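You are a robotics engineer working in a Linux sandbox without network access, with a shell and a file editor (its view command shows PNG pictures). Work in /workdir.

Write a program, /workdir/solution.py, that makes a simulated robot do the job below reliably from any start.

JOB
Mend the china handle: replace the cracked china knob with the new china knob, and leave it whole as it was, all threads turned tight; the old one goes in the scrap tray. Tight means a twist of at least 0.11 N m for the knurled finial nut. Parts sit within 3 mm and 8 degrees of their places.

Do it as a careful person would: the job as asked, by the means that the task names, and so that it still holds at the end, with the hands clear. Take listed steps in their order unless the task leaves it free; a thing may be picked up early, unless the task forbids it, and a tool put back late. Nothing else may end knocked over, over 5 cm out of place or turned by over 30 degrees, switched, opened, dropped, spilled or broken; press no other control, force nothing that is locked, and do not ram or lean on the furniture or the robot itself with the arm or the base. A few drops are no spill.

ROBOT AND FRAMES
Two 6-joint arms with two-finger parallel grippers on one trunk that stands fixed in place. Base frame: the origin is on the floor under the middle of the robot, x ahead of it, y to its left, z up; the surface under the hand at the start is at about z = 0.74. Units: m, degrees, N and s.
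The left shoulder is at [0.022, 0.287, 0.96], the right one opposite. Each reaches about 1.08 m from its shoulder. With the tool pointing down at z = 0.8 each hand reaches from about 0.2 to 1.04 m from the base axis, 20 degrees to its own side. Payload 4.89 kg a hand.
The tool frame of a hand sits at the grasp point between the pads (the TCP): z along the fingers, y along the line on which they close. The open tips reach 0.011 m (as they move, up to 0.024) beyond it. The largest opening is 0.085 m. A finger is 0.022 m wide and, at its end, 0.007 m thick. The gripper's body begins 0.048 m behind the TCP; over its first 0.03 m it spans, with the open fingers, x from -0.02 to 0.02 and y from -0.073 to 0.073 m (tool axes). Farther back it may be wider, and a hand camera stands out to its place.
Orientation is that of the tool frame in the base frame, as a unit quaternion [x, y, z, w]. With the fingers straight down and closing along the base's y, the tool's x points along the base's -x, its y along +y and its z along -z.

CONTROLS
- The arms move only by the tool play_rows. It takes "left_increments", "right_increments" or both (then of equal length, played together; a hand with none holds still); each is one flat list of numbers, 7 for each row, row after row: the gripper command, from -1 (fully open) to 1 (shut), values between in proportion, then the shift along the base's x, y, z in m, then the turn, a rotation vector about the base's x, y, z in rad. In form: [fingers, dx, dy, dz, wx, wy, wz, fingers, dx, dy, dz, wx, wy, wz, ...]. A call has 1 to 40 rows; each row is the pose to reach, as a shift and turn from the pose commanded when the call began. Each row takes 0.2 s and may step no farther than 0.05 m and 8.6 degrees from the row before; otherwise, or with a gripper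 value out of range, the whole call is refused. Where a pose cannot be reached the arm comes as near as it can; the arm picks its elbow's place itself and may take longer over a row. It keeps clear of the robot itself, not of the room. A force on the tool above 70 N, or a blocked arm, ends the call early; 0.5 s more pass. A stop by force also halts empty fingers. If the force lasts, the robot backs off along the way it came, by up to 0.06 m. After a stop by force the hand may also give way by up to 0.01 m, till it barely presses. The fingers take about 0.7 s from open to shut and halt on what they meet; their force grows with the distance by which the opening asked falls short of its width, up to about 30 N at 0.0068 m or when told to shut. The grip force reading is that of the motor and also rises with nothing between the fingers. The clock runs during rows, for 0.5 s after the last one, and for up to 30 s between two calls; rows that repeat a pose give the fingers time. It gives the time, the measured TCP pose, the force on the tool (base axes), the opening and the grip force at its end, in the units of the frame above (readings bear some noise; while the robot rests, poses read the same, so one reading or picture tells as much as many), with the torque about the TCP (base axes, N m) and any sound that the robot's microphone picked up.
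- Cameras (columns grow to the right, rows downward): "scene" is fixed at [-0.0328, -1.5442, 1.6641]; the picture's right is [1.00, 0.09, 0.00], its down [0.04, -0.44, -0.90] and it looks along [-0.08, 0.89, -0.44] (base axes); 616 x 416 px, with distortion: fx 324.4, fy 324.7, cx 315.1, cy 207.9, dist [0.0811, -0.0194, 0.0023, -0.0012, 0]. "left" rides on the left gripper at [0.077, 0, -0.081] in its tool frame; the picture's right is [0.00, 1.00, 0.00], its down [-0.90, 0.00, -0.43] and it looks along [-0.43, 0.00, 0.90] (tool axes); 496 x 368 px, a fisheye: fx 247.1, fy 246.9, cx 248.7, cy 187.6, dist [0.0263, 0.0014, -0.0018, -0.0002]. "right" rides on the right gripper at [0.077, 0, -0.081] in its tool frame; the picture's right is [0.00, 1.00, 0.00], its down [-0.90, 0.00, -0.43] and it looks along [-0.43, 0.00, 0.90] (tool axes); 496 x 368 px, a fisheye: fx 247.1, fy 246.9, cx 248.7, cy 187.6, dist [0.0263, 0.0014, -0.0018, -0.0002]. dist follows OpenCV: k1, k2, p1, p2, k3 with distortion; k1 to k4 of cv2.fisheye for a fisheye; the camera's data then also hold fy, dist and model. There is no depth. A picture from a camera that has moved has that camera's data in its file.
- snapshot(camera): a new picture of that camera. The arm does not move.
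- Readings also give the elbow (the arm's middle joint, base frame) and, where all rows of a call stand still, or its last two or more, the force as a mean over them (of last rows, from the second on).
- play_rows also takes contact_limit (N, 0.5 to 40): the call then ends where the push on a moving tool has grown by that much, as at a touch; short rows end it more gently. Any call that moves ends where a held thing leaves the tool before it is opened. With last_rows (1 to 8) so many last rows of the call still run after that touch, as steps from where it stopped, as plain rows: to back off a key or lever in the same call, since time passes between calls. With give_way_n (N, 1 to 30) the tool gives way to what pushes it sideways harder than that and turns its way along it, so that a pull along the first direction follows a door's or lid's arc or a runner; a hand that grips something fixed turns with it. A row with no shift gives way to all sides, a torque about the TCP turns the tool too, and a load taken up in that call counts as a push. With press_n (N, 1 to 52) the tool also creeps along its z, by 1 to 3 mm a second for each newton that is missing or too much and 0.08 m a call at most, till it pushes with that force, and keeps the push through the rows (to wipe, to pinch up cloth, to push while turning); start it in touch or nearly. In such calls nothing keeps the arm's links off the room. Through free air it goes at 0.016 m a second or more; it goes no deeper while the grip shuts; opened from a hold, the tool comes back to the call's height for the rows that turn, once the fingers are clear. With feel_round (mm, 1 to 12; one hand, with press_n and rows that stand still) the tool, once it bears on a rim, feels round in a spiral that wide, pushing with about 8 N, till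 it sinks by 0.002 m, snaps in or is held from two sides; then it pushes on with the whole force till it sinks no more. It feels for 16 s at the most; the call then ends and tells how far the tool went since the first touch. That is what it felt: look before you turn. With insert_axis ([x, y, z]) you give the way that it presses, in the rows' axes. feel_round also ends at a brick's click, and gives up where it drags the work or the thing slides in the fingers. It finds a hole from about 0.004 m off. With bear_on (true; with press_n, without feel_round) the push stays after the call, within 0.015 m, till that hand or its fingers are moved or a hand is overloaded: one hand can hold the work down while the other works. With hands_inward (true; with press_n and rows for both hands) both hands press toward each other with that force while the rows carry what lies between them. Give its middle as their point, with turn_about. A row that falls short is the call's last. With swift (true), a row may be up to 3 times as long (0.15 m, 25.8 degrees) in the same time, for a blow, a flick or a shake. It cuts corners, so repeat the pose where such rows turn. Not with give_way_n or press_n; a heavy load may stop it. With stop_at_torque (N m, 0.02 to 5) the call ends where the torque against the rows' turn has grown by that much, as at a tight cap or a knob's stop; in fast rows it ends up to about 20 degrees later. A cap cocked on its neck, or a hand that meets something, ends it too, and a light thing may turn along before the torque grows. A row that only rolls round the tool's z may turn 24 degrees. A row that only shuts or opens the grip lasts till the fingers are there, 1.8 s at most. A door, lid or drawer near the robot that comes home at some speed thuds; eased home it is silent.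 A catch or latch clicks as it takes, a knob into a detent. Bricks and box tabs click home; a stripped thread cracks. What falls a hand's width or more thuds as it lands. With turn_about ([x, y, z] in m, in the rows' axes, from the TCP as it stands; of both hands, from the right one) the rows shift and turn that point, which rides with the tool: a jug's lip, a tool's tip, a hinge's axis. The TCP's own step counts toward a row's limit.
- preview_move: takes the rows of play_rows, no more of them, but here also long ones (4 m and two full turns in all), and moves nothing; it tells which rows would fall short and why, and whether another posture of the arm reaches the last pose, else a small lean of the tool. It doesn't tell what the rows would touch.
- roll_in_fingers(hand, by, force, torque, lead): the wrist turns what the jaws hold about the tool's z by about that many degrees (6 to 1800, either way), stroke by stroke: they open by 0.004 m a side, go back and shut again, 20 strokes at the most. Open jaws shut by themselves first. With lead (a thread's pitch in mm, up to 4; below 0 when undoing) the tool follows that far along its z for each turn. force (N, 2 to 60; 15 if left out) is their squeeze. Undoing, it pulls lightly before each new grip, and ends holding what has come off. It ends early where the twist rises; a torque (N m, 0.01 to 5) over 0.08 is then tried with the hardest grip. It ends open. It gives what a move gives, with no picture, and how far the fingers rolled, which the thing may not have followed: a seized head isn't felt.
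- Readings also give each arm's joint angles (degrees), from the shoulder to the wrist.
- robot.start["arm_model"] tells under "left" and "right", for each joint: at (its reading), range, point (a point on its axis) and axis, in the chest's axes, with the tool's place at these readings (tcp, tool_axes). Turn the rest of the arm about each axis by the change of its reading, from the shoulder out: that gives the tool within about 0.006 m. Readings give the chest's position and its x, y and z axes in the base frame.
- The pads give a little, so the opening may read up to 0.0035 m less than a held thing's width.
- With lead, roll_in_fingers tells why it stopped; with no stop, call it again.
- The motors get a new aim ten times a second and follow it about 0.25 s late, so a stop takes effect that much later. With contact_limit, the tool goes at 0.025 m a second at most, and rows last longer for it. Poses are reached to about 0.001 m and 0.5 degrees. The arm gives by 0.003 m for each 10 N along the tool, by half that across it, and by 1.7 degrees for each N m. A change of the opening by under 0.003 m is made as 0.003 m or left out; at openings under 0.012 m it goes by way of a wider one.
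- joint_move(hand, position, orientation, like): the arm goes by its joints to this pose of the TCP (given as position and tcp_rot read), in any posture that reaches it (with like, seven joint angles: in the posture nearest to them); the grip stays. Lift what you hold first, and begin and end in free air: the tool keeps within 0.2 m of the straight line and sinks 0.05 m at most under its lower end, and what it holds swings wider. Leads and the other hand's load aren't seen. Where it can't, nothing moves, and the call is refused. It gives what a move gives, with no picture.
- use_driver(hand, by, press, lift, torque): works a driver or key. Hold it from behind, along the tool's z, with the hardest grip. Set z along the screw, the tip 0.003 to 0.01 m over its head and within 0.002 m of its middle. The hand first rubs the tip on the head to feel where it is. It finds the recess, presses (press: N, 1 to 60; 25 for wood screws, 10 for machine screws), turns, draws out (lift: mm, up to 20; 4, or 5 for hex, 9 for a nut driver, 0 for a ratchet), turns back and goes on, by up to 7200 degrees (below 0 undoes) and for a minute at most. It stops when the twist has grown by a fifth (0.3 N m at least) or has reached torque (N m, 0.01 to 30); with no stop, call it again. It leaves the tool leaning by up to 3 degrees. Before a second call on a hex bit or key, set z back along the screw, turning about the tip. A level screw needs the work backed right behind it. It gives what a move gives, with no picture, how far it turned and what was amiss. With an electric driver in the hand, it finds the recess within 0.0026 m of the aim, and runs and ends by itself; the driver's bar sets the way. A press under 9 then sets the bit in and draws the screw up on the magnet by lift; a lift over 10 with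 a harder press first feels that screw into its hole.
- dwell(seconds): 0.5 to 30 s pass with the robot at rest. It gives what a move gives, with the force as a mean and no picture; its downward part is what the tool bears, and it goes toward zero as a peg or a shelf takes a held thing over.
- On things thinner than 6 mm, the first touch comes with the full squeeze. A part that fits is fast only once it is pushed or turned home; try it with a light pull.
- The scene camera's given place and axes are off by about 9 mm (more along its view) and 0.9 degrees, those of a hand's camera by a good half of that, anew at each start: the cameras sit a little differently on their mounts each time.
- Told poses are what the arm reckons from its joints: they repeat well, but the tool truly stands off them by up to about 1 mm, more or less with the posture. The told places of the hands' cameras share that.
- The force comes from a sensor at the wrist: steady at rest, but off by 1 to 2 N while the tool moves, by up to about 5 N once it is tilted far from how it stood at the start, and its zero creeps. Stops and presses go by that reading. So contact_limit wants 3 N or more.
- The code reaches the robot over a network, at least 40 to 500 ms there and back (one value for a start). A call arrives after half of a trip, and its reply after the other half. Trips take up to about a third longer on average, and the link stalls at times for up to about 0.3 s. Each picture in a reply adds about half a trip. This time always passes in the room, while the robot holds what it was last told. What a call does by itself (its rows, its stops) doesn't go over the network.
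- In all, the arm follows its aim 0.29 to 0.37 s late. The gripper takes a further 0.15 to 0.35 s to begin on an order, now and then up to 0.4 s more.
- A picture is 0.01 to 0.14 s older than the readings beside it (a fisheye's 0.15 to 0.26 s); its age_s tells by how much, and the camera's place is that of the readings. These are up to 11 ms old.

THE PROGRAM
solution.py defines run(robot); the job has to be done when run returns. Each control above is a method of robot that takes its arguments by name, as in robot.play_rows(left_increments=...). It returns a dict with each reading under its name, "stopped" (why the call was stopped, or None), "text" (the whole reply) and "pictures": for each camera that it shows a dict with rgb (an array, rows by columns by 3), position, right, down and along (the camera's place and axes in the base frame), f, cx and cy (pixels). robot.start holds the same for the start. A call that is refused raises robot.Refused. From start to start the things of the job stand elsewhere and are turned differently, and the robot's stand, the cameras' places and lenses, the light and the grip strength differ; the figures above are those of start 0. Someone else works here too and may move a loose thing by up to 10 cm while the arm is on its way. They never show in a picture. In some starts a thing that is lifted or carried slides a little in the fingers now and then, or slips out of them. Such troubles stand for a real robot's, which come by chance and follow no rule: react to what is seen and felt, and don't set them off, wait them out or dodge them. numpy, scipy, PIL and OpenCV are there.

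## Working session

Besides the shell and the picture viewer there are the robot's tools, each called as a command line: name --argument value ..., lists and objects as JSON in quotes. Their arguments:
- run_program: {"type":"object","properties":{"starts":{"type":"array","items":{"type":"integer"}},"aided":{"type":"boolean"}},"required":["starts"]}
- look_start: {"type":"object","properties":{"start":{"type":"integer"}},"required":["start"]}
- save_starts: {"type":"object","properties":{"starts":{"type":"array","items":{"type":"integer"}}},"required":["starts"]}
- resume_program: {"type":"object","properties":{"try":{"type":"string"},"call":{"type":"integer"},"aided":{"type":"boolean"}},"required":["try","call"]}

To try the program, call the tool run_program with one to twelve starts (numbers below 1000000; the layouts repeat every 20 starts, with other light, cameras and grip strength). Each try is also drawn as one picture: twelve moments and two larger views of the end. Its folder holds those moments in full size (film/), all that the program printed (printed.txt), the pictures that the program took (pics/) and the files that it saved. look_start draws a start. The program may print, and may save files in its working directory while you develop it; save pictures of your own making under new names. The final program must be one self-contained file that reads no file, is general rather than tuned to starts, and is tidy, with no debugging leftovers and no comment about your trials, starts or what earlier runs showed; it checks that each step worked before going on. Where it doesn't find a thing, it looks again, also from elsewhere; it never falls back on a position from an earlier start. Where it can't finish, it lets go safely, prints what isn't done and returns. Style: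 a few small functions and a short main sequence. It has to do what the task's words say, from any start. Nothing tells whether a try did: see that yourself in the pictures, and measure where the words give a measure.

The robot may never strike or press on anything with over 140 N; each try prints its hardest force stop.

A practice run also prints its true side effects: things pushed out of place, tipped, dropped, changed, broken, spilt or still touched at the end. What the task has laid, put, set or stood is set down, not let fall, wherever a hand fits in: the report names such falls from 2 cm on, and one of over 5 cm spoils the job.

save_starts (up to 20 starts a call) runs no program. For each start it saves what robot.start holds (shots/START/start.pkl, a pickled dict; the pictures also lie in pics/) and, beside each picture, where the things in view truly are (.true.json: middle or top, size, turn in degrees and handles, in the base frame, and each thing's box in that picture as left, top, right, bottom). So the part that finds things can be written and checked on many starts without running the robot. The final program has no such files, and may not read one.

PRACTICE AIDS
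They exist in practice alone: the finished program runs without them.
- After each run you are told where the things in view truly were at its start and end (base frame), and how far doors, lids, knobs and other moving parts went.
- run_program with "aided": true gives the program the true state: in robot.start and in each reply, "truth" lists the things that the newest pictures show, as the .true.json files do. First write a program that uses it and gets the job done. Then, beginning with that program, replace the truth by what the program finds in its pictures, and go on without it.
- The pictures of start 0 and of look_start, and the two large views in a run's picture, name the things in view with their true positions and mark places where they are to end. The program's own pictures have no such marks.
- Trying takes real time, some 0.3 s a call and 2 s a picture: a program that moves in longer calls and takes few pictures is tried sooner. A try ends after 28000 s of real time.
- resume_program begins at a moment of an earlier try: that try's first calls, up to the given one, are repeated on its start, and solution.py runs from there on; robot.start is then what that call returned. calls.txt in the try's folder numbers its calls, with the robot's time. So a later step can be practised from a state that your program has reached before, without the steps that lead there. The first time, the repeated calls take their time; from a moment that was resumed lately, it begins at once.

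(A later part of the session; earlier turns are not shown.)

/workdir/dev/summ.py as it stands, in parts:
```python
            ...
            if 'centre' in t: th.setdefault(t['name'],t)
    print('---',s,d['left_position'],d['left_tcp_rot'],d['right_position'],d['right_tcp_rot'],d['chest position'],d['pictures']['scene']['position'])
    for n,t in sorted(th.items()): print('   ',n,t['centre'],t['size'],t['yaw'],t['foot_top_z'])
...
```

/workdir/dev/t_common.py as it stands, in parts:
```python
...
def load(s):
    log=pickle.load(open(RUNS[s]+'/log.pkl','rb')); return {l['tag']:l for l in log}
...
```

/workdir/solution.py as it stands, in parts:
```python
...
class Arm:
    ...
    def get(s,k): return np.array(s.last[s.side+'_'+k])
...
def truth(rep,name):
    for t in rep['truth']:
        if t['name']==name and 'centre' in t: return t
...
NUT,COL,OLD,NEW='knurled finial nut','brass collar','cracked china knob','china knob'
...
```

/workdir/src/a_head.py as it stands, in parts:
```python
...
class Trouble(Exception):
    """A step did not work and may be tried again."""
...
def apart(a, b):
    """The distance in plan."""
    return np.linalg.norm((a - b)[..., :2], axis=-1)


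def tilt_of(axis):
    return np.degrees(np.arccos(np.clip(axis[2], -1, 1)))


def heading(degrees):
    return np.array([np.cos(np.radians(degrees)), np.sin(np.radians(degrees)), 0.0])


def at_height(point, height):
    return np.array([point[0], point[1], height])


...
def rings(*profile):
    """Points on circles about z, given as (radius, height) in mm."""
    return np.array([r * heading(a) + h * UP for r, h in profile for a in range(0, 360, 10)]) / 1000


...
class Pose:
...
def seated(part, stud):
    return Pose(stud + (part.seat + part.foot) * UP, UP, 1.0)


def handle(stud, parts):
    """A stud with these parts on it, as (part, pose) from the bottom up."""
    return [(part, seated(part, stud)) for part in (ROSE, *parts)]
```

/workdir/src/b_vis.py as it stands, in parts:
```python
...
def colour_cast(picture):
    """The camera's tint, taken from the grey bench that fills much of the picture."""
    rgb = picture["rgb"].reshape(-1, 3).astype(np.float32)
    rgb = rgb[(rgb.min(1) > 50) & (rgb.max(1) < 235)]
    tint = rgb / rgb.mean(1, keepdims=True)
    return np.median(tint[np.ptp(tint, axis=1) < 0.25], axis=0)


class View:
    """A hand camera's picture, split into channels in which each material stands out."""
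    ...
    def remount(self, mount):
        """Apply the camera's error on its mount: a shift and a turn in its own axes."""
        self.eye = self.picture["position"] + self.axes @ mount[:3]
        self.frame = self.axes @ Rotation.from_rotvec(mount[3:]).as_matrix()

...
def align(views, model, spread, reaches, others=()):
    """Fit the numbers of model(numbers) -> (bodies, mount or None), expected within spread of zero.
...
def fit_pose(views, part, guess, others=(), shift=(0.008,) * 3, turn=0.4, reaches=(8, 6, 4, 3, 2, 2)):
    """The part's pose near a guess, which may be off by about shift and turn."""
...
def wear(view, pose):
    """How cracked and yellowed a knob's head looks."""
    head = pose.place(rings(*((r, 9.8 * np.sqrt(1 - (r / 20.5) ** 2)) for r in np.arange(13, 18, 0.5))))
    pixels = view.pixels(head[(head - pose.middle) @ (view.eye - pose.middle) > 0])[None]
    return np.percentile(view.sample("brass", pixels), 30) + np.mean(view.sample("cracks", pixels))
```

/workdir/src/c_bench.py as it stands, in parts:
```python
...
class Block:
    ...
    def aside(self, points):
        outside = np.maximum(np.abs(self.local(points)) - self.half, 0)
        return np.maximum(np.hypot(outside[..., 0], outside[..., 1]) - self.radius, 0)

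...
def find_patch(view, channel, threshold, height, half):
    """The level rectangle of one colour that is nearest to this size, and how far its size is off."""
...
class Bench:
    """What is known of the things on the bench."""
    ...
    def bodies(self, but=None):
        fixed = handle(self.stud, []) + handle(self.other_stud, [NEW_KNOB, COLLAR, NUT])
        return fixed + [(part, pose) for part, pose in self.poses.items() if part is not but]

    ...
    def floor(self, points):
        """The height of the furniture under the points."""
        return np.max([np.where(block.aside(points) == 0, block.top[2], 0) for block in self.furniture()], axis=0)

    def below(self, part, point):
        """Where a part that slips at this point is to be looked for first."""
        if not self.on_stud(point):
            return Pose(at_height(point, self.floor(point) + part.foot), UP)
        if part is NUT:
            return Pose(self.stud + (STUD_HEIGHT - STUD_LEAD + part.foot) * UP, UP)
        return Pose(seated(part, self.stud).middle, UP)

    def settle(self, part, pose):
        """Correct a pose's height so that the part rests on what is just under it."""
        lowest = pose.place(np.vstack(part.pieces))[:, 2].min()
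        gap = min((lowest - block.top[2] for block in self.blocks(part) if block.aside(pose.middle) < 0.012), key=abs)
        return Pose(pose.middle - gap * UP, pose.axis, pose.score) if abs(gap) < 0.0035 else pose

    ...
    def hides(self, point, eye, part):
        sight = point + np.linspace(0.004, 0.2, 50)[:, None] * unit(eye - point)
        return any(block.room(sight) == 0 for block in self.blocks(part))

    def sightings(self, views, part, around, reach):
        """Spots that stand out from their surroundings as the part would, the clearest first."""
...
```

```bash
cd /workdir/src; cat > d_hand.py <<'E'


# ---------------------------------------------------------------- the hand

WIDE = 0.085
SHOULDER = np.array([0.022, -0.287, 0.96])
MOST_LEAN = 42


def orientation(yaw, lean=0.0):
    """The tool pointing down, its back leaning toward the heading of yaw and its camera on the other side."""
    return Rotation.from_euler("yz", [180 + lean, yaw], degrees=True)


def fingertip(opening):
    """How far the fingertips pass the TCP."""
    return np.interp(opening, [0, 0.016, 0.03, 0.038, 0.05, 0.06, WIDE],
                     [0.0243, 0.0246, 0.024, 0.0232, 0.0213, 0.0193, 0.0113])


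def bearing(point):
    return np.degrees(np.arctan2(point[1] - SHOULDER[1], point[0] - SHOULDER[0]))


def yaws_at(point, step):
    """The yaws that the wrist's range allows over a point."""
    return [yaw for yaw in range(-180, 240, step) if abs(yaw - bearing(point)) < 160]


def box(x, y, z):
    return np.array(list(product(*(np.linspace(a, b, 2 + int(abs(b - a) / 0.012)) for a, b in (x, y, z)))))


@lru_cache
def hand_shape(opening):
    """Points that fill the gripper and its camera, in the tool's frame."""
    inner, tip = opening / 2, fingertip(opening)
    finger = np.vstack([box((-0.011, 0.011), (inner, inner + 0.0075), (tip - 0.008, tip)),
                        box((-0.011, 0.011), (inner, inner + 0.013), (-0.005, tip - 0.014)),
                        box((-0.015, 0.015), (inner, inner + 0.02), (-0.016, -0.008)),
                        box((-0.02, 0.02), (inner, inner + 0.028), (-0.04, -0.02)),
                        box((-0.021, 0.021), (0.006, min(0.056 + inner / 2, 0.073)), (-0.09, -0.047))])
    return np.vstack([finger, finger * [1, -1, 1], rings(*((38, z) for z in range(-190, -90, 12)))[::2],
                      box((-0.058, -0.033), (-0.019, 0.019), (-0.125, -0.078)),
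                      box((0.064, 0.097), (-0.015, 0.015), (-0.12, -0.08))])


def hand_points(position, rotation, opening):
    """Points of the gripper and of the arm's wrist at a pose of the TCP."""
    along = rotation.apply(UP)
    wrist = position - 0.242 * along
    right = heading(bearing(wrist) - 90)
    link = wrist + 0.1 * np.cross(right, along)
    ball = rings((55, 0), (45, -32), (22, -50))[::3]
    return np.vstack([rotation.apply(hand_shape(round(opening, 3))) + position,
                      *(ball + joint for joint in (wrist, link, link + 0.06 * right, link + 0.127 * right))])


class Hand:
    """The right arm. Every move is reckoned from the latest reading."""

    def __init__(self, robot):
        self.robot, self.reply = robot, robot.start
        self.asked = WIDE
        self.cast, self.mount = None, np.zeros(6)

    def reading(self, name):
        return np.array(self.reply["right_" + name])

    @property
    def position(self):
        return self.reading("position")

    @property
    def rotation(self):
        return Rotation.from_quat(self.reading("tcp_rot"))

    @property
    def yaw(self):
        joints = self.reading("joint angles")
        side = self.rotation.apply([0, 1, 0])
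        rough = joints[0] - joints[-1]
        return rough + (np.degrees(np.arctan2(-side[0], side[1])) - rough + 180) % 360 - 180

    @property
    def holds(self):
        return self.asked == 0 and self.reading("opening") > 0.005

    def play(self, shift=(0, 0, 0), turn=(0, 0, 0), step=0.04, rest=2, **options):
        """Shift and turn evenly. Tells whether a touch ended the move."""
        count = int(max(np.linalg.norm(shift) / step, np.linalg.norm(turn) / 0.14)) + 1
        rows = [[1 - 2 * self.asked / WIDE, *np.r_[shift, turn] * min(row / count, 1)]
                for row in range(1, count + rest + 1)]
        self.reply = self.robot.play_rows(right_increments=np.ravel(rows).tolist(), **options)
        stopped = self.reply["stopped"]
        if stopped and "as much as was asked" not in stopped:
            raise Trouble(stopped)
        return bool(stopped)

    def move(self, position, rotation=None):
        turn = (0, 0, 0) if rotation is None else (rotation * self.rotation.inv()).as_rotvec()
        self.play(position - self.position, turn)
        if np.linalg.norm(position - self.position) > 0.006:
            raise Trouble("a place is out of the arm's reach")

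    def travel(self, position, yaw, lean, safe):
        """Go up to a safe height, over to the place and straight down to it."""
        over = at_height(position, max(position[2], safe))
        if self.position[2] < safe - 0.002:
            self.move(at_height(self.position, safe))
        while abs(yaw - self.yaw) > 130:
            halfway = (self.position + over) / 2
            self.move(halfway, orientation(self.yaw + 100 * np.sign(yaw - self.yaw)))
        self.move(over, orientation(yaw, lean))
        if position[2] < over[2] - 0.001:
            self.move(position, orientation(yaw, lean))

    def feel(self, height, step=0.001, limit=4):
        """Go slowly up or down to a height. Tells whether something was touched on the way."""
        start = self.position[2]
        for goal in np.linspace(start, height, 2 + int(abs(height - start) / (36 * step)))[1:]:
            if self.play((goal - self.position[2]) * UP, step=step, contact_limit=limit):
                return True
        return False

    def open(self, opening):
        """Set the fingers to an opening; at zero they grip with all their force."""
        if opening != self.asked:
            self.asked = opening
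            self.play(rest=3)

    def roll(self, degrees, **options):
        """Roll the nut along its thread, clockwise if degrees is above zero. Tells why it stopped."""
        self.reply = self.robot.roll_in_fingers(hand="right", by=degrees, lead=np.sign(degrees) * PITCH_MM, **options)
        stopped = self.reply["stopped"] or ""
        self.asked = 0 if "still held" in stopped else float(self.reading("opening"))
        return stopped

    def can_reach(self, position, yaw, lean):
        return True

    def look(self):
        picture = self.robot.snapshot(camera="right")["pictures"]["right"]
        if self.cast is None:
            self.cast = colour_cast(picture)
        inner, tip = self.reading("opening") / 2, fingertip(self.reading("opening"))
        fingers = [self.rotation.apply(box((-0.011, 0.011), (side * inner, side * (inner + 0.014)), (tip - 0.05, tip)))
                   + self.position for side in (1, -1)]
        view = View(picture, self.cast, fingers)
        view.remount(self.mount)
        return view


# ---------------------------------------------------------------- choosing how to grip and set down

@dataclass
class Grip:
    position: np.ndarray    # of the TCP
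    yaw: float
    lean: float
    opening: float          # of the fingers on their way to the part or from it
    cost: float
    held: Pose = None       # the part, in the tool's frame

    @property
    def straight(self):
        return self.lean == 0 and tilt_of(-self.held.axis) < 5


def grips_on(bench, part, pose):
    """Ways to grip a part with their costs. A tilted part is best taken so that it can be set down upright."""
    blocks, points = bench.blocks(part), pose.place(np.vstack(part.pieces))
    tilted = tilt_of(pose.axis) > 5
    for yaw in yaws_at(pose.middle, 5 if tilted else 15):
        closing = heading(yaw + 90)
        askew = abs(pose.axis @ closing)
        if askew > 0.3 and yaw % 30:
            continue
        span = (points - pose.middle) @ closing
        width = part.width if askew <= 0.3 else np.ptp(span)
        tilt = np.degrees(np.arctan2(pose.axis @ heading(yaw), pose.axis[2]))
        for lean, play in product((0, -15, 15, -25, 25, -33, 33, -MOST_LEAN, MOST_LEAN), (0.014, 0.007)):
            rotation, angle = orientation(yaw, lean), np.radians(abs(lean))
            depth = pose.middle[2] - points[:, 2].min() - 0.001
            bite = min(part.bite, (depth - 0.011 * np.sin(angle)) / np.cos(angle))
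            if bite < 0.001:
                continue
            middle = pose.middle + closing * (span.max() + span.min()) / 2
            position = middle - rotation.apply(UP) * (fingertip(width) - bite)
            held = Pose(rotation.inv().apply(pose.middle - position), rotation.inv().apply(pose.axis))
            cost = (bench.crowding(hand_points(position, rotation, width + play), blocks)
                    + min((askew / 0.15) ** 2, 12) + 2 * (1 - bite / part.bite) + (play < 0.01)
                    + min(max(abs(tilt - lean) - MOST_LEAN, 0) / part.rights, 3 + abs(tilt - lean) / 10)
                    + abs(lean) / 60 + 3 * (lean != 0 and not tilted) + abs(yaw) / 600)
            yield Grip(position, yaw, lean, width + play, cost, held)


def releases(bench, part, held, spots):
    """Ways to set a held part down on one of the spots, as upright as may be, with their costs."""
    blocks = bench.blocks(part)
    upright = np.clip(round(np.degrees(np.arctan2(held.axis[0], -held.axis[2]))), -MOST_LEAN, MOST_LEAN)
    for spot, lean in product(spots, {upright, upright * 3 // 4, 0}):
        for yaw in yaws_at(spot, 30):
            rotation = orientation(yaw, lean)
            points = rotation.apply(held.place(np.vstack(part.pieces)))
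            position = at_height(spot - rotation.apply(held.middle), bench.floor(spot) - points[:, 2].min())
            room = np.vstack([hand_points(position, rotation, part.width + 0.012), points + position]) + 0.008 * UP
            cost = bench.crowding(room, blocks) + abs(upright - lean) / 5 + abs(yaw) / 600
            yield Grip(position, yaw, lean, part.width + 0.012, cost, held)
E
cat > e_job.py <<'E'


# ---------------------------------------------------------------- looking

class Finder:
    """Moves the camera about to find things and keeps the bench's record up to date."""

    def __init__(self, hand):
        self.hand, self.bench = hand, None
        self.sound_wear = 0.0

    @property
    def safe(self):
        """A height at which the hand and its load pass over the drawer."""
        return (self.bench.front.top[2] if self.bench else TABLE + FRONT_HEIGHT) + 0.11

    def look_from(self, position, yaw=0, lean=0):
        self.hand.travel(position, yaw, lean, self.safe)
        return self.hand.look()

    def find_drawer(self):
        for x, y in ((0.6, 0.05), (0.6, -0.25), (0.55, 0.3), (0.78, 0.0), (0.42, 0.0)):
            view = self.look_from(np.array([x, y, TABLE + 0.4]))
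            front, misfit = find_patch(view, "green", 0.03, TABLE + FRONT_HEIGHT, FRONT_HALF)
            if misfit < 0.3:
                view = self.look_from(front.at(-0.04, 0.02, 0.24))
                front, misfit = find_patch(view, "green", 0.03, front.top[2], FRONT_HALF)
                board, board_misfit = find_patch(view, "brass", 0.28, TABLE + BOARD_HEIGHT, BOARD_HALF)
                if misfit < 0.15 and board_misfit < 0.25:
                    self.bench = Bench(front, board)
                    return view
        raise Trouble("the drawer is nowhere to be seen")

    def find_cracked_knob(self, survey):
        """Tell the two handles apart, and learn from views all round how the camera sits on its mount."""
        bench, parts = self.bench, [OLD_KNOB, COLLAR, NUT]
        views = [self.look_from(bench.front.at(0, 0, 0.13))]
        self.fit_handles([survey, *views], parts, 0.003)
        wears = [wear(views[0], seated(OLD_KNOB, stud)) for stud in (bench.stud, bench.other_stud)]
        if wears[1] > wears[0]:
            bench.stud, bench.other_stud = bench.other_stud, bench.stud
        self.sound_wear = min(wears)
        views += [self.look_from(bench.stud + 0.11 * UP, yaw) for yaw in (-85, 0, 85, 165)]
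        views.append(self.look_from(bench.stud + 0.11 * UP, 0, -30))
        self.fit_handles([survey, *views], parts, 0.003)
        views.append(self.touch_front())
        if self.fit_handles(views, parts, 0.0002) < SEEN:
            raise Trouble("the handles do not show clearly")
        bench.poses = dict(handle(bench.stud, parts)[1:])

    def touch_front(self):
        hand, front = self.hand, self.bench.front
        hand.open(0)
        view = self.look_from(front.at(0, 0, fingertip(0) + 0.015), front.yaw - 90)
        if not hand.feel(front.top[2] + fingertip(0) - 0.012):
            raise Trouble("the drawer's front was not felt")
        self.bench.shift((hand.position[2] - fingertip(0) - front.top[2]) * UP)
        hand.move(at_height(hand.position, self.safe))
        return view

    def fit_handles(self, views, parts, height_spread):
        bench = self.bench

        def studs(numbers):
            return bench.stud + numbers[:3], bench.other_stud + numbers[:3] + [*numbers[3:5], 0]

        def model(numbers):
            stud, other = studs(numbers)
            return handle(stud, parts) + handle(other, [NEW_KNOB, COLLAR, NUT]), self.hand.mount + numbers[5:]

        spread = np.array([0.01, 0.01, height_spread, 0.002, 0.002] + [0.005] * 3 + [0.01] * 3)
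        numbers, score = align(views, model, spread, (16, 12, 10, 8, 6, 4, 3, 2, 2))
        bench.shift(numbers[:3])
        bench.other_stud[:2] += numbers[3:5]
        self.hand.mount = self.hand.mount + numbers[5:]
        return score

    def check_stud(self, parts):
        """Measure the stud's place anew, and tell whether the last of the parts sits home on it."""
        bench = self.bench
        self.hand.open(0.06)
        views = [self.look_from(bench.stud + 0.095 * UP, yaw) for yaw in (85, 0, -85)]
        numbers, score = align(views, lambda numbers: (handle(bench.stud + [*numbers, 0], parts), None),
                               np.full(2, 0.004), (10, 8, 6, 4, 3, 2, 2))
        if score > SEEN / 2:
            bench.shift(np.array([*numbers, 0]))
        *others, (part, home) = handle(bench.stud, parts)
        pose = fit_pose(views, part, home, others, shift=(0.001, 0.001, 0.003), turn=0.01)
        return pose.score > SEEN and np.linalg.norm(pose.middle - home.middle) < 0.0022

    def lookouts(self):
        front = self.bench.front
        return [(front.at(along, across, 0.2), front.yaw - 90 + yaw) for along, across, yaw in (
            (-0.14, 0, 0), (-0.05, 0.02, 170), (0.12, 0, 0), (0.1, 0.02, 170), (-0.3, 0.05, 0), (-0.1, -0.14, 0),
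            (0.14, -0.14, 0), (-0.12, 0, 90), (0.12, 0, -90))]

    def find_tray(self):
        bench = self.bench
        last = [(at_height(bench.tray.top + 0.05 * heading(0), self.safe + 0.03), 0)] if bench.tray else []
        for position, yaw in last + self.lookouts():
            view = self.look_from(position, yaw)
            tray, misfit = find_patch(view, "red", 0.05, bench.board.top[2] + TRAY_HEIGHT, TRAY_HALF)
            if misfit < 0.1:
                bench.tray = tray
                return
        raise Trouble("the scrap tray is nowhere to be seen")

    def close_views(self, part, spot):
        """Look at a spot from two sides, as near as there is room."""
        blocks, stands = self.bench.blocks(part), []
        for yaw, height in product(yaws_at(spot, 30), (0.065, 0.1, 0.14, 0.2)):
            position, rotation = spot + height * UP, orientation(yaw)
            hidden = sum(self.bench.hides(spot + offset, position + rotation.apply([0.077, 0, -0.081]), part)
                         for offset in rings((600 * part.width, 0))[::9])
            crowding = self.bench.crowding(hand_points(position, rotation, 0.06) - 0.01 * UP, blocks)
            stands.append((20 * height + 2 * hidden + crowding + abs(yaw) / 600, yaw, position))
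        first = min(stands, key=lambda stand: stand[0])
        second = min((stand for stand in stands if 90 <= abs(stand[1] - first[1]) <= 270), key=lambda stand: stand[0])
        self.hand.open(0.06)
        return [self.look_from(position, yaw) for _, yaw, position in (second, first)]

    def find(self, part):
        """Look for a loose part: round where it was last, then from all over the bench."""
        bench, last = self.bench, self.bench.poses.pop(part, None)
        self.hand.open(0.06)
        if last and self.inspect(part, last.middle):
            return
        near = [(at_height(last.middle, self.safe + 0.03), 0)] if last else []
        tried = []
        for position, yaw in near + self.lookouts():
            view = self.look_from(position, yaw)
            spots = bench.sightings([view], part, view.eye, 0.3)
            for spot in [spot for spot in spots if all(apart(spot, other) > 0.015 for other in tried)][:2]:
                if self.inspect(part, spot):
                    return
                tried.append(spot)
        raise Trouble(f"the {part.name} is nowhere to be seen")

    def inspect(self, part, spot):
        """Tell whether the part lies at about this spot, and record its pose if so."""
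        bench = self.bench
        views, others = self.close_views(part, spot), bench.bodies(part)
        starts = [spot] * bool(bench.on_stud(spot)) + bench.sightings(views, part, spot, 0.03)[:1]
        for pose in (best_pose(views, part, start, others) for start in starts):
            if pose.score > SEEN:
                bench.poses[part] = bench.settle(part, pose)
                return True
        return False


# ---------------------------------------------------------------- handling

class Job:
    def __init__(self, robot):
        self.robot, self.hand = robot, Hand(robot)
        self.finder = Finder(self.hand)
        self.load = None        # (part, its pose in the tool's frame) while one is carried

    @property
    def bench(self):
        return self.finder.bench

    def survey(self):
        self.hand.open(0.06)
        self.hand.mount = np.zeros(6)
        view = self.finder.find_drawer()
        self.finder.find_cracked_knob(view)
        self.finder.find_tray()
        for spot in self.bench.sightings([view], NEW_KNOB, view.eye, 0.35)[:1]:
            self.bench.poses[NEW_KNOB] = Pose(spot, UP)

    def choose(self, grips):
        for grip in sorted(grips, key=lambda grip: grip.cost)[:20]:
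            if grip.cost < 100 and self.hand.can_reach(grip.position, grip.yaw, grip.lean):
                return grip
        raise Trouble("there is no room for the hand")

    def reach(self, part):
        """Bring the open fingers round a part, after a last look from just above it."""
        hand, bench = self.hand, self.bench
        if part not in bench.poses or not bench.poses[part].score:
            self.finder.find(part)
        pose = bench.poses[part]
        grip = self.choose(grips_on(bench, part, pose))
        hand.open(grip.opening)
        view = self.finder.look_from(grip.position + 0.045 * UP, grip.yaw, grip.lean)
        seen = fit_pose([view], part, pose, bench.bodies(part), shift=(0.003, 0.003, 0.0002), turn=0.01)
        trust, pose.score = pose.score, 0.0
        if seen.score < SEEN or apart(seen.middle, pose.middle) > 0.005:
            raise Trouble(f"the {part.name} is not where it was")
        grip.position = grip.position + seen.middle - pose.middle
        hand.move(grip.position + 0.03 * UP, orientation(grip.yaw, grip.lean))
        if hand.feel(grip.position[2], step=0.002):
            if hand.position[2] > grip.position[2] + 0.002:
                raise Trouble(f"the fingers met something above the {part.name}")
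            hand.play(0.0007 * UP)
        return grip

    def pick_up(self, part):
        hand, bench = self.hand, self.bench
        grip = self.reach(part)
        on_stud = bench.on_stud(bench.poses[part].middle)
        hand.open(0)
        if part is NUT and on_stud:
            self.unscrew()
        if not hand.holds or (grip.straight and abs(hand.reading("opening") - part.width) > 0.003):
            raise Trouble(f"the fingers missed the {part.name}")
        self.load = part, grip.held
        clear = bench.stud[2] + STUD_HEIGHT + part.foot + 0.03
        if on_stud and hand.feel(max(clear, hand.position[2] + 0.003), step=0.003, limit=10) and hand.holds:
            self.load = None
            raise Trouble(f"the {part.name} does not come off the stud")
        hand.move(at_height(hand.position, self.finder.safe))
        self.check_load()
        return grip

    def check_load(self):
        if not self.hand.holds:
            raise Trouble(f"the {self.load[0].name} slipped out of the fingers")

    def unscrew(self):
        for _ in range(4):
            if "come off" in self.hand.roll(-900):
                self.hand.open(0)
                return
        raise Trouble("the nut has not come off")

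    def set_down(self, spots):
        """Lower the load until it stands on one of the spots, and let go."""
        hand, (part, held) = self.hand, self.load
        place = self.choose(releases(self.bench, part, held, spots))
        hand.travel(place.position + 0.025 * UP, place.yaw, place.lean, self.finder.safe)
        self.check_load()
        lowest = place.position[2] - 0.012
        if hand.feel(lowest) and hand.position[2] > place.position[2] + 0.005:
            hand.feel(lowest)
        axis = hand.rotation.apply(held.axis)
        exact = tilt_of(axis) < 5 and place.lean == 0 and abs(hand.position[2] - place.position[2]) < 0.005
        self.load = None
        self.bench.poses[part] = self.bench.below(part, hand.position + hand.rotation.apply(held.middle))
        self.bench.poses[part].score = float(exact)
        hand.open(max(place.opening, float(hand.reading("opening")) + 0.008))
        hand.move(at_height(hand.position, self.finder.safe))

    def spare_spots(self):
        return [self.bench.board.at(along, -BOARD_HALF[1] - 0.06) for along in (-0.16, -0.08, 0, 0.08)]

    def take(self, part):
        """Take a part upright and straight, standing it on the bench for a new grip where that is needed."""
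        for _ in range(5):
            if self.pick_up(part).straight:
                return
            self.set_down(self.spare_spots())
        raise Trouble(f"the {part.name} will not stand upright")

    def park(self, part):
        self.take(part)
        self.set_down([self.bench.front.at(0, across) for across in (-0.023, 0.023)])

    def in_tray(self):
        self.finder.find_tray()
        self.finder.find(OLD_KNOB)
        return self.bench.tray.aside(self.bench.poses[OLD_KNOB].middle) == 0

    def scrap(self):
        if self.bench.poses.get(OLD_KNOB, Pose(UP, UP)).score and self.bench.on_stud(self.bench.poses[OLD_KNOB].middle) or not self.in_tray():
            self.pick_up(OLD_KNOB)
            self.finder.find_tray()
            self.set_down([self.bench.tray.top])
            if not self.in_tray():
                raise Trouble("the cracked knob is not in the tray")

    def thread(self):
        """Probe about the stud's end until the load's bore takes it. Gives the TCP's height at that end."""
        hand, (part, held) = self.hand, self.load
        centre = self.bench.stud + (STUD_HEIGHT + part.foot) * UP - orientation(0).apply(held.middle)
        hand.travel(centre + [0, 0.0045, 0.01], 0, 0, self.finder.safe)
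        self.check_load()
        if not hand.feel(centre[2] - 0.005):
            raise Trouble("the stud's end was not felt")
        end = hand.position[2]
        offsets = [radius * heading(a + turn) for radius, turn in ((0.0016, 0), (0.0028, 30))
                   for a in (0, 180, 60, 240, 120, 300)]
        for offset in (np.zeros(3), *offsets):
            hand.move(at_height(hand.position, end + 0.003))
            hand.move(at_height(centre + offset, end + 0.003), orientation(0))
            hand.feel(end - 0.005)
            if hand.position[2] < end - 0.6 * STUD_LEAD:
                return end
        raise Trouble(f"the {part.name} does not go onto the stud")

    def fit(self, parts):
        """Slide the last of the parts down the stud, onto the ones before it."""
        hand, part = self.hand, parts[-1]
        self.take(part)
        home = self.thread() - STUD_HEIGHT + part.seat
        if not hand.feel(home + 0.004, step=0.002, limit=8):
            hand.feel(home - 0.004)
        if hand.position[2] > home + 0.003:
            raise Trouble(f"the {part.name} sticks on the stud")
        self.load = None
        self.bench.poses[part] = self.bench.below(part, self.bench.stud)
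        hand.open(part.width + 0.012)
        hand.move(at_height(hand.position, self.finder.safe))
        if not self.finder.check_stud(parts):
            raise Trouble(f"the {part.name} does not sit home")
        self.bench.poses[part] = seated(part, self.bench.stud)

    def screw_on(self):
        hand = self.hand
        self.take(NUT)
        self.thread()
        self.load = None
        self.bench.poses[NUT] = self.bench.below(NUT, self.bench.stud)
        hand.roll(720)
        self.bench.poses[NUT].middle[2] -= 2 * PITCH_MM / 1000
        self.bench.poses[NUT].score = 1.0
        self.reach(NUT)
        if not any("torque asked" in hand.roll(900, torque=1.4 * TIGHT) for _ in range(3)):
            raise Trouble("the nut turns without drawing up")
        hand.move(at_height(hand.position, self.finder.safe))
        if not self.finder.check_stud([NEW_KNOB, COLLAR, NUT]):
            raise Trouble("the nut does not sit home")

    def tighten(self):
        """Turn the nut on in small steps until the wrist feels well over the twist that is asked for."""
        hand = self.hand
        self.bench.poses[NUT] = seated(NUT, self.bench.stud)
        self.reach(NUT)
        zero, twists = hand.reading("moment")[2], []
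        hand.open(0)
        while len(twists) < 14 and (len(twists) < 2 or min(twists[-2:]) < 1.35 * TIGHT):
            hand.play(turn=np.radians(-4) * UP, rest=0)
            twists.append(hand.reading("moment")[2] - zero)
        print(np.round(twists, 3))
        hand.open(NUT.width + 0.012)
        hand.move(at_height(hand.position, self.finder.safe))
        if np.mean(sorted(twists)[-2:]) < 1.15 * TIGHT:
            raise Trouble("the nut does not take the twist")

    def let_go(self):
        """Leave the hand empty and clear of the work."""
        hand = self.hand
        if self.load and hand.holds:
            if hand.position[2] < self.finder.safe - 0.01 and hand.feel(self.finder.safe, step=0.003, limit=15):
                self.load = None
            else:
                self.set_down(self.spare_spots())
        elif self.load:
            self.bench.poses[self.load[0]] = self.bench.below(self.load[0], hand.position)
            self.load = None
            self.robot.dwell(seconds=2)
        if hand.holds:
            hand.open(min(float(hand.reading("opening")) + 0.012, WIDE))
        hand.move(at_height(hand.position, max(hand.position[2], self.finder.safe)))

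    def attempt(self, step, tries=8):
        for _ in range(tries):
            try:
                self.let_go()
                step()
                return True
            except (Trouble, self.robot.Refused) as trouble:
                print("trouble:", trouble)
        return False


def park_left_hand(robot):
    shift = np.array([0.4, 0.6, 1.15]) - robot.start["left_position"]
    shares = np.linspace(0, 1, 2 + int(np.linalg.norm(shift) / 0.04))[1:]
    robot.play_rows(left_increments=np.ravel([[-1, *share * shift, 0, 0, 0] for share in shares]).tolist())


def run(robot):
    job = Job(robot)
    steps = [("find the cracked knob", job.survey),
             ("take off the nut", lambda: job.park(NUT)),
             ("take off the collar", lambda: job.park(COLLAR)),
             ("lay the cracked knob in the scrap tray", job.scrap),
             ("fit the new knob", lambda: job.fit([NEW_KNOB])),
             ("fit the collar", lambda: job.fit([NEW_KNOB, COLLAR])),
             ("screw the nut on", job.screw_on),
             ("turn the nut tight", job.tighten)]
    park_left_hand(robot)
    while steps and job.attempt(steps[0][1]):
        print("done:", steps.pop(0)[0])
    job.attempt(job.let_go, tries=3)
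    for name, _ in steps:
        print("not done:", name)
E
cd ../dev; cat > wrap.py <<'E'


# ---- development wrapper (not part of the final program)
import pickle as _pk, traceback as _tb, functools as _ft, builtins as _bi
_NAMES={'nut':'knurled finial nut','collar':'brass collar','cracked knob':'cracked china knob','new knob':'china knob'}
class _Dev: out=None; truth={}; t=0; n=0; log=[]; job=None; trail=[]
def _say(*a): _bi.print('%6.1f #%d'%(_Dev.t,_Dev.n),*a,file=_Dev.out,flush=True)
def print(*a):
    _say('>>',*a)
    if str(a[0]).startswith(('trouble','not done')): _bi.print('%.0f'%_Dev.t,*[str(x)[:90] for x in a])
class _Proxy:
    def __init__(s,r): s._r=r; s.start=r.start; s.Refused=r.Refused
    def __getattr__(s,k):
        f=getattr(s._r,k)
        def g(**kw):
            r=f(**kw); _Dev.n+=1; _Dev.t=r.get('time_s',_Dev.t)
            for t in r.get('truth',[]):
                if 'centre' in t: _Dev.truth[t['name']]=t
            if k=='roll_in_fingers': _say('roll',kw['by'],r.get('fingers rolled'),r['stopped'],r['right_position'],r['right_opening'])
            return r
        return g
def _mm(v): return np.round(np.array(v)*1000,1).tolist()
def _err(part,pose):
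    t=_Dev.truth.get(_NAMES.get(part.name))
    s='%s at %s tilt %.0f head %.0f score %.2f'%(part.name,_mm(pose.middle),tilt_of(pose.axis),np.degrees(np.arctan2(pose.axis[1],pose.axis[0])),pose.score)
    if t:
        c=pose.place(np.array([0,0,{'nut':.002,'collar':0}.get(part.name,-.004)])); s+=' ERR %s true tilt %s'%(_mm(c-t['centre']),t['tilt'])
    return s
def _hook(owner,name,after):
    f=owner[name] if isinstance(owner,dict) else getattr(owner,name)
    def g(*a,**k):
        r=f(*a,**k); after(r,*a,**k); return r
    if isinstance(owner,dict): owner[name]=g
    else: setattr(owner,name,g)
_views={}
def _looked(v,h):
    _Dev.log.append(dict(pic=v.picture,fingers=v.fingers,cast=h.cast,mount=h.mount,truth=dict(_Dev.truth),t=_Dev.t,n=_Dev.n,bench=_pk.dumps(_state()))); v.index=len(_Dev.log)-1
def _state():
    b=_Dev.job.bench if _Dev.job else None
    if b is None: return None
    return dict(front=vars(b.front),board=vars(b.board),tray=b.tray and vars(b.tray),stud=b.stud,other=b.other_stud,poses={p.name:vars(q) for p,q in b.poses.items()})
_hook(Hand,'look',_looked)
_hook(Job,'__init__',lambda r,j,rb:setattr(_Dev,'job',j))
_depth=[0]
_bp=best_pose
def best_pose(views,part,*a):
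    _depth[0]+=1; r=_bp(views,part,*a); _depth[0]-=1; _say('best',[v.index for v in views],_err(part,r)); return r
_hook(globals(),'fit_pose',lambda r,views,part,g,*a,**k: _depth[0] or _say('fit',[v.index for v in views],_err(part,r),'moved',_mm(r.middle-g.middle)))
_hook(Finder,'fit_handles',lambda r,f,*a:_say('handles %.2f'%r,_mm(f.bench.stud),_mm(f.bench.other_stud),'mount',_mm(f.hand.mount),'drawer',_Dev.truth.get('painted drawer',{}).get('centre')))
_hook(Finder,'check_stud',lambda r,f,*a:_say('check_stud',r,_mm(f.bench.stud),'drawer',_Dev.truth.get('painted drawer',{}).get('centre')))
_hook(Finder,'find_tray',lambda r,f:_say('tray',_mm(f.bench.tray.top),_Dev.truth.get('scrap tray',{}).get('centre')))
_hook(Job,'choose',lambda g,*a:_say('choose',_mm(g.position),'yaw',g.yaw,'lean',g.lean,'open %.3f cost %.2f'%(g.opening,g.cost)))
_hook(Hand,'feel',lambda r,h,z,**k:_say('feel to %.1f'%(z*1000),r,_mm(h.position),'open',h.reading('opening'),h.reading('gripper_force')))
_run=run
def run(robot):
    _Dev.out=open('out.txt','w')
    try: (globals().get('scenario') or _run)(_Proxy(robot))
    except Exception: _say(_tb.format_exc()); _bi.print(_tb.format_exc()[-300:])
    _pk.dump(_Dev.log,open('log.pkl','wb'))
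E
cat > build.sh <<'E'
#!/bin/bash
cd /workdir; cat src/*.py "$@" > solution.py; python -c "import ast;ast.parse(open('solution.py').read())"; wc -l solution.py
E
chmod +x build.sh
cat > sc_prev.py <<'E'
def scenario(robot):
    r=robot.preview_move(right_increments=[-1,0.1,0.3,-0.2,0,0,0.5]); _say({k:v for k,v in r.items() if k not in('truth','pictures')})
    r=robot.preview_move(right_increments=[-1,0.1,0.3,0,0,0,0.5,-1,0.55,0.3,-0.2,0,0,0.5]); _say({k:v for k,v in r.items() if k not in('truth','pictures')})
    _run(robot)
E
./build.sh dev/wrap.py dev/sc_prev.py
```

```text
1113 solution.py
```

run_program --starts '[0]' --aided true

```text
start 0: the program ran to its end; ended at 803 s after 218 calls; force stops 0; side effects: none; picture: runs/017_start0/film.png
truly, at the start (base frame, m): china knob middle [0.54, -0.149, 0.762], turned 58.0 degrees; brass collar middle [0.61, -0.02, 0.888], turned -90.0 degrees; knurled finial nut middle [0.61, -0.02, 0.901], turned -90.0 degrees; cracked china knob middle [0.61, -0.02, 0.87], turned -90.0 degrees; scrap tray top [0.544, -0.25, 0.753], turned 86.0 degrees; scrap tray middle [0.544, -0.25, 0.76], turned 86.0 degrees; painted drawer middle [0.61, 0.035, 0.829], turned -90.0 degrees; drawer work board middle [0.63, 0.0, 0.759], turned -90.0 degrees
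truly, at the end (base frame, m): china knob middle [0.609, -0.02, 0.87], turned -18.0 degrees; brass collar middle [0.609, -0.02, 0.888], turned -90.0 degrees; knurled finial nut middle [0.61, -0.02, 0.901], turned -125.0 degrees; cracked china knob middle [0.543, -0.249, 0.766], turned -137.0 degrees; scrap tray top [0.544, -0.25, 0.753], turned 86.0 degrees; painted drawer middle [0.61, 0.035, 0.829], turned -90.0 degrees; drawer work board middle [0.63, 0.0, 0.759], turned -90.0 degrees; scrap tray middle [0.544, -0.25, 0.76], turned 86.0 degrees; drawer knob leaflet middle [0.903, -0.017, 0.873], turned -84.0 degrees
```

```bash
cd /workdir; cut -c1-600 runs/017_start0/out.txt | head -3; cut -c1-190 runs/017_start0/out.txt | tail -n +3
```

```text
   0.0 #1 {'stopped': None, 'text': 'every row is in reach', 'every row is in reach': ''}
   0.0 #2 {'stopped': None, 'text': 'right hand would fall short: row 2 (row 2: joint 3 at its end (1 is at the shoulder); short by 0.26 m and 0.0 degrees; no clear posture reaches the last pose from here)', 'right hand would fall short': 'row 2 (row 2: joint 3 at its end (1 is at the shoulder); short by 0.26 m and 0.0 degrees; no clear posture reaches the last pose from here)'}
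  16.4 #11 handles 0.68 [608.2, -18.3, 854.1] [608.6, 91.5, 854.1] mount [-0.2, -0.5, 0.2, -2.2, 1.7, 0.9] drawer [0.61, 0.035, 0.829]
  16.4 #11 handles 0.68 [608.2, -18.3, 854.1] [608.6, 91.5, 854.1] mount [-0.2, -0.5, 0.2, -2.2, 1.7, 0.9] drawer [0.61, 0.035, 0.829]
  40.3 #22 handles 0.68 [609.7, -20.6, 854.5] [609.6, 89.8, 854.5] mount [-2.6, 1.1, 0.1, -0.1, 4.1, -3.9] drawer [0.61, 0.035, 0.829]
  53.5 #27 feel to 866.8 True [609.8, 34.6, 878.8] open 0.0 24.4
  55.4 #28 handles 0.68 [609.8, -20.5, 854.5] [609.8, 89.8, 854.5] mount [-2.6, 0.8, 0.3, -1.8, 3.6, -2.6] drawer [0.61, 0.035, 0.829]
  59.0 #30 tray [544.0, -247.4, 771.5] [0.544, -0.25, 0.76]
  59.0 #30 >> done: find the cracked knob
  61.1 #31 choose [609.8, -20.5, 918.9] yaw 0 lean 0 open 0.031 cost 1.00
  66.0 #34 fit [10] nut at [609.3, -20.4, 899.5] tilt 0 head -52 score 0.99 ERR [-0.7, -0.4, 0.5] true tilt 0 moved [-0.4, 0.1, -0.0]
  72.5 #36 feel to 918.9 False [609.9, -20.5, 919.2] open 0.0308 0.0
 140.0 #38 roll -900 -900.0 None [0.6105, -0.0209, 0.9203] 0.026
 214.5 #39 roll -900 -900.0 None [0.6105, -0.0211, 0.9231] 0.0255
 258.4 #40 roll -900 -540.0 it has come off its thread and is still held [0.6098, -0.0207, 0.9293] 0.0161
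 260.4 #41 feel to 937.5 False [609.9, -20.8, 937.7] open 0.0161 30.0
 261.9 #42 choose [632.9, 34.4, 880.7] yaw 90 lean 0 open 0.029 cost 0.48
 275.6 #46 feel to 868.7 True [632.6, 34.3, 880.6] open 0.0161 30.2
 279.6 #48 >> done: take off the nut
 281.2 #49 choose [609.8, -20.5, 910.0] yaw 0 lean 0 open 0.037 cost 1.19
 288.6 #53 fit [11] collar at [609.2, -21.0, 888.5] tilt 0 head -78 score 0.97 ERR [-0.8, -1.0, 0.5] true tilt 0 moved [-0.6, -0.4, -0.0]
 295.2 #55 feel to 910.0 False [609.3, -21.2, 910.3] open 0.0373 0.0
 300.6 #57 feel to 934.5 False [609.1, -21.3, 934.1] open 0.0228 30.2
 302.2 #58 choose [586.9, 34.5, 879.8] yaw -90 lean 0 open 0.035 cost 1.06
 315.6 #62 feel to 867.8 True [587.1, 34.7, 880.6] open 0.0228 30.3
 319.6 #64 >> done: take off the collar
 321.1 #65 choose [609.8, -20.5, 891.5] yaw 45 lean 0 open 0.053 cost 0.18
 331.9 #70 fit [12] cracked knob at [609.9, -20.5, 875.0] tilt 0 head 157 score 0.53 ERR [-0.1, -0.5, 1.0] true tilt 0 moved [0.1, -0.0, -0.0]
 338.3 #72 feel to 891.5 False [610.2, -19.6, 891.3] open 0.0529 0.0
 345.8 #74 feel to 948.0 False [610.2, -20.2, 947.2] open 0.0384 29.3
 349.8 #77 tray [543.6, -249.8, 771.5] [0.544, -0.25, 0.76]
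 349.8 #77 choose [543.6, -249.8, 787.5] yaw 0 lean 0 open 0.051 cost 0.51
 362.0 #81 feel to 775.5 True [543.8, -249.6, 787.5] open 0.0384 30.1
 368.1 #85 tray [543.6, -249.9, 771.5] [0.544, -0.25, 0.76]
 385.5 #93 best [15, 16] cracked knob at [542.8, -249.6, 771.1] tilt 1 head -150 score 0.76 ERR [-0.2, -0.5, 1.1] true tilt 0
 385.5 #93 >> done: lay the cracked knob in the scrap tray
 404.4 #101 best [17, 18] new knob at [539.8, -149.8, 766.9] tilt 0 head 163 score 0.75 ERR [-0.2, -0.8, 0.9] true tilt 0
 404.4 #101 choose [539.8, -149.8, 783.6] yaw 75 lean 0 open 0.053 cost 0.18
 415.7 #106 fit [19] new knob at [540.0, -149.4, 767.0] tilt 0 head -148 score 0.77 ERR [0.0, -0.4, 1.0] true tilt 0 moved [0.2, 0.4, -0.0]
 422.3 #108 feel to 783.6 False [540.4, -149.8, 783.2] open 0.0531 0.1
 435.2 #113 feel to 929.5 True [610.1, -16.5, 934.4] open 0.0389 29.6
 441.1 #116 feel to 929.4 False [610.0, -20.2, 928.9] open 0.0389 30.4
 445.8 #117 feel to 895.4 False [610.0, -20.1, 895.7] open 0.0389 29.9
 448.4 #118 feel to 887.4 True [609.4, -20.2, 891.2] open 0.0389 30.0
 473.8 #132 fit [20, 21, 22] new knob at [609.1, -20.3, 875.3] tilt 0 head 124 score 0.68 ERR [0.1, -0.3, 1.3] true tilt 0 moved [-0.0, 0.0, 0.3]
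 473.8 #132 check_stud True [609.2, -20.3, 854.5] drawer [0.61, 0.035, 0.829]
 473.8 #132 >> done: fit the new knob
 476.0 #133 choose [587.1, 34.8, 880.0] yaw -90 lean 0 open 0.037 cost 3.28
 481.4 #137 fit [23] collar at [586.3, 33.3, 858.5] tilt 0 head 177 score 0.91 ERR [0.3, -0.7, 0.5] true tilt 0 moved [-0.8, -1.5, 0.0]
 487.8 #139 feel to 880.0 False [586.3, 33.4, 879.8] open 0.0368 0.1
 500.7 #144 feel to 921.0 True [609.2, -15.9, 926.1] open 0.0228 29.9
 506.4 #147 feel to 921.1 True [609.5, -20.6, 924.2] open 0.0228 30.0
 508.9 #148 feel to 914.1 False [608.7, -20.7, 914.8] open 0.0228 29.9
 511.3 #149 feel to 906.1 True [609.6, -20.6, 909.7] open 0.0228 29.9
 536.7 #163 fit [24, 25, 26] collar at [608.8, -20.5, 888.0] tilt 0 head -75 score 0.82 ERR [-0.2, -0.5, -0.0] true tilt 0 moved [-0.2, -0.2, -0.5]
 536.7 #163 check_stud True [609.0, -20.4, 854.5] drawer [0.61, 0.035, 0.829]
 536.7 #163 >> done: fit the collar
 539.0 #164 choose [632.5, 34.3, 880.9] yaw 90 lean 0 open 0.031 cost 1.33
 550.5 #169 fit [27] nut at [632.0, 33.7, 861.5] tilt 0 head -77 score 0.97 ERR [-0.0, -0.3, 0.5] true tilt 0 moved [-0.5, -0.6, -0.0]
 557.0 #171 feel to 880.9 False [631.7, 33.2, 881.2] open 0.0308 0.1
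 570.2 #176 feel to 921.9 True [609.6, -16.3, 926.3] open 0.0161 29.3
 575.6 #179 feel to 921.3 True [609.2, -20.9, 924.1] open 0.0161 29.9
 625.6 #180 roll 720 720.0 None [0.6094, -0.0208, 0.9227] 0.0255
 625.6 #180 choose [609.0, -20.4, 922.9] yaw 0 lean 0 open 0.031 cost 0.55
 631.4 #184 fit [28] nut at [609.1, -20.7, 903.5] tilt 0 head -159 score 0.99 ERR [0.1, -0.7, 0.5] true tilt 0 moved [0.0, -0.3, -0.0]
 638.0 #186 feel to 922.9 False [609.4, -21.0, 923.3] open 0.0313 0.0
 699.0 #187 roll 900 900.0 None [0.6097, -0.0208, 0.9215] 0.0255
 748.4 #188 roll 900 567.0 the twist at the wrist rose to the torque asked for [0.6099, -0.0205, 0.9202] 0.0255
 771.4 #201 fit [29, 30, 31] nut at [609.4, -20.8, 899.2] tilt 0 head -60 score 0.91 ERR [-0.6, -0.8, 0.2] true tilt 0 moved [0.4, -0.2, -0.3]
 771.4 #201 check_stud True [609.0, -20.6, 854.5] drawer [0.61, 0.035, 0.829]
 771.4 #201 >> done: screw the nut on
 773.6 #202 choose [609.0, -20.6, 918.9] yaw 0 lean 0 open 0.031 cost 1.01
 779.9 #205 fit [32] nut at [609.2, -20.7, 899.5] tilt 0 head -23 score 1.00 ERR [-0.8, -0.7, 0.5] true tilt 0 moved [0.1, -0.1, -0.0]
 786.4 #207 feel to 918.9 False [609.3, -21.4, 918.4] open 0.0315 0.0
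 795.5 #214 >> [0.07 0.01 0.06 0.12 0.17 0.18]
 799.5 #216 >> done: turn the nut tight
```

```bash
cd /workdir; python - <<'E'
f='src/d_hand.py'; t=open(f).read()
t=t.replace('''    def can_reach(self, position, yaw, lean):
        return True
''','''    def can_reach(self, position, yaw, lean):
        over = at_height(position, max(position[2], self.position[2]))
        poses = [(over, orientation(between)) for between in np.linspace(self.yaw, yaw, 4)[1:]]
        rows = [[1 - 2 * self.asked / WIDE, *(place - self.position), *(rotation * self.rotation.inv()).as_rotvec()]
                for place, rotation in (*poses, (over, orientation(yaw, lean)), (position, orientation(yaw, lean)))]
        return "fall short" not in self.robot.preview_move(right_increments=np.ravel(rows).tolist())["text"]
''')
open(f,'w').write(t)
f='dev/wrap.py'; t=open(f).read()
t=t.replace("            if k=='roll_in_fingers'","            if k=='preview_move' and 'short' in r['text']: _say(r['text'][:200])\n            if k=='roll_in_fingers'")
open(f,'w').write(t)
E
dev/build.sh dev/wrap.py
```

```text
1114 solution.py
```

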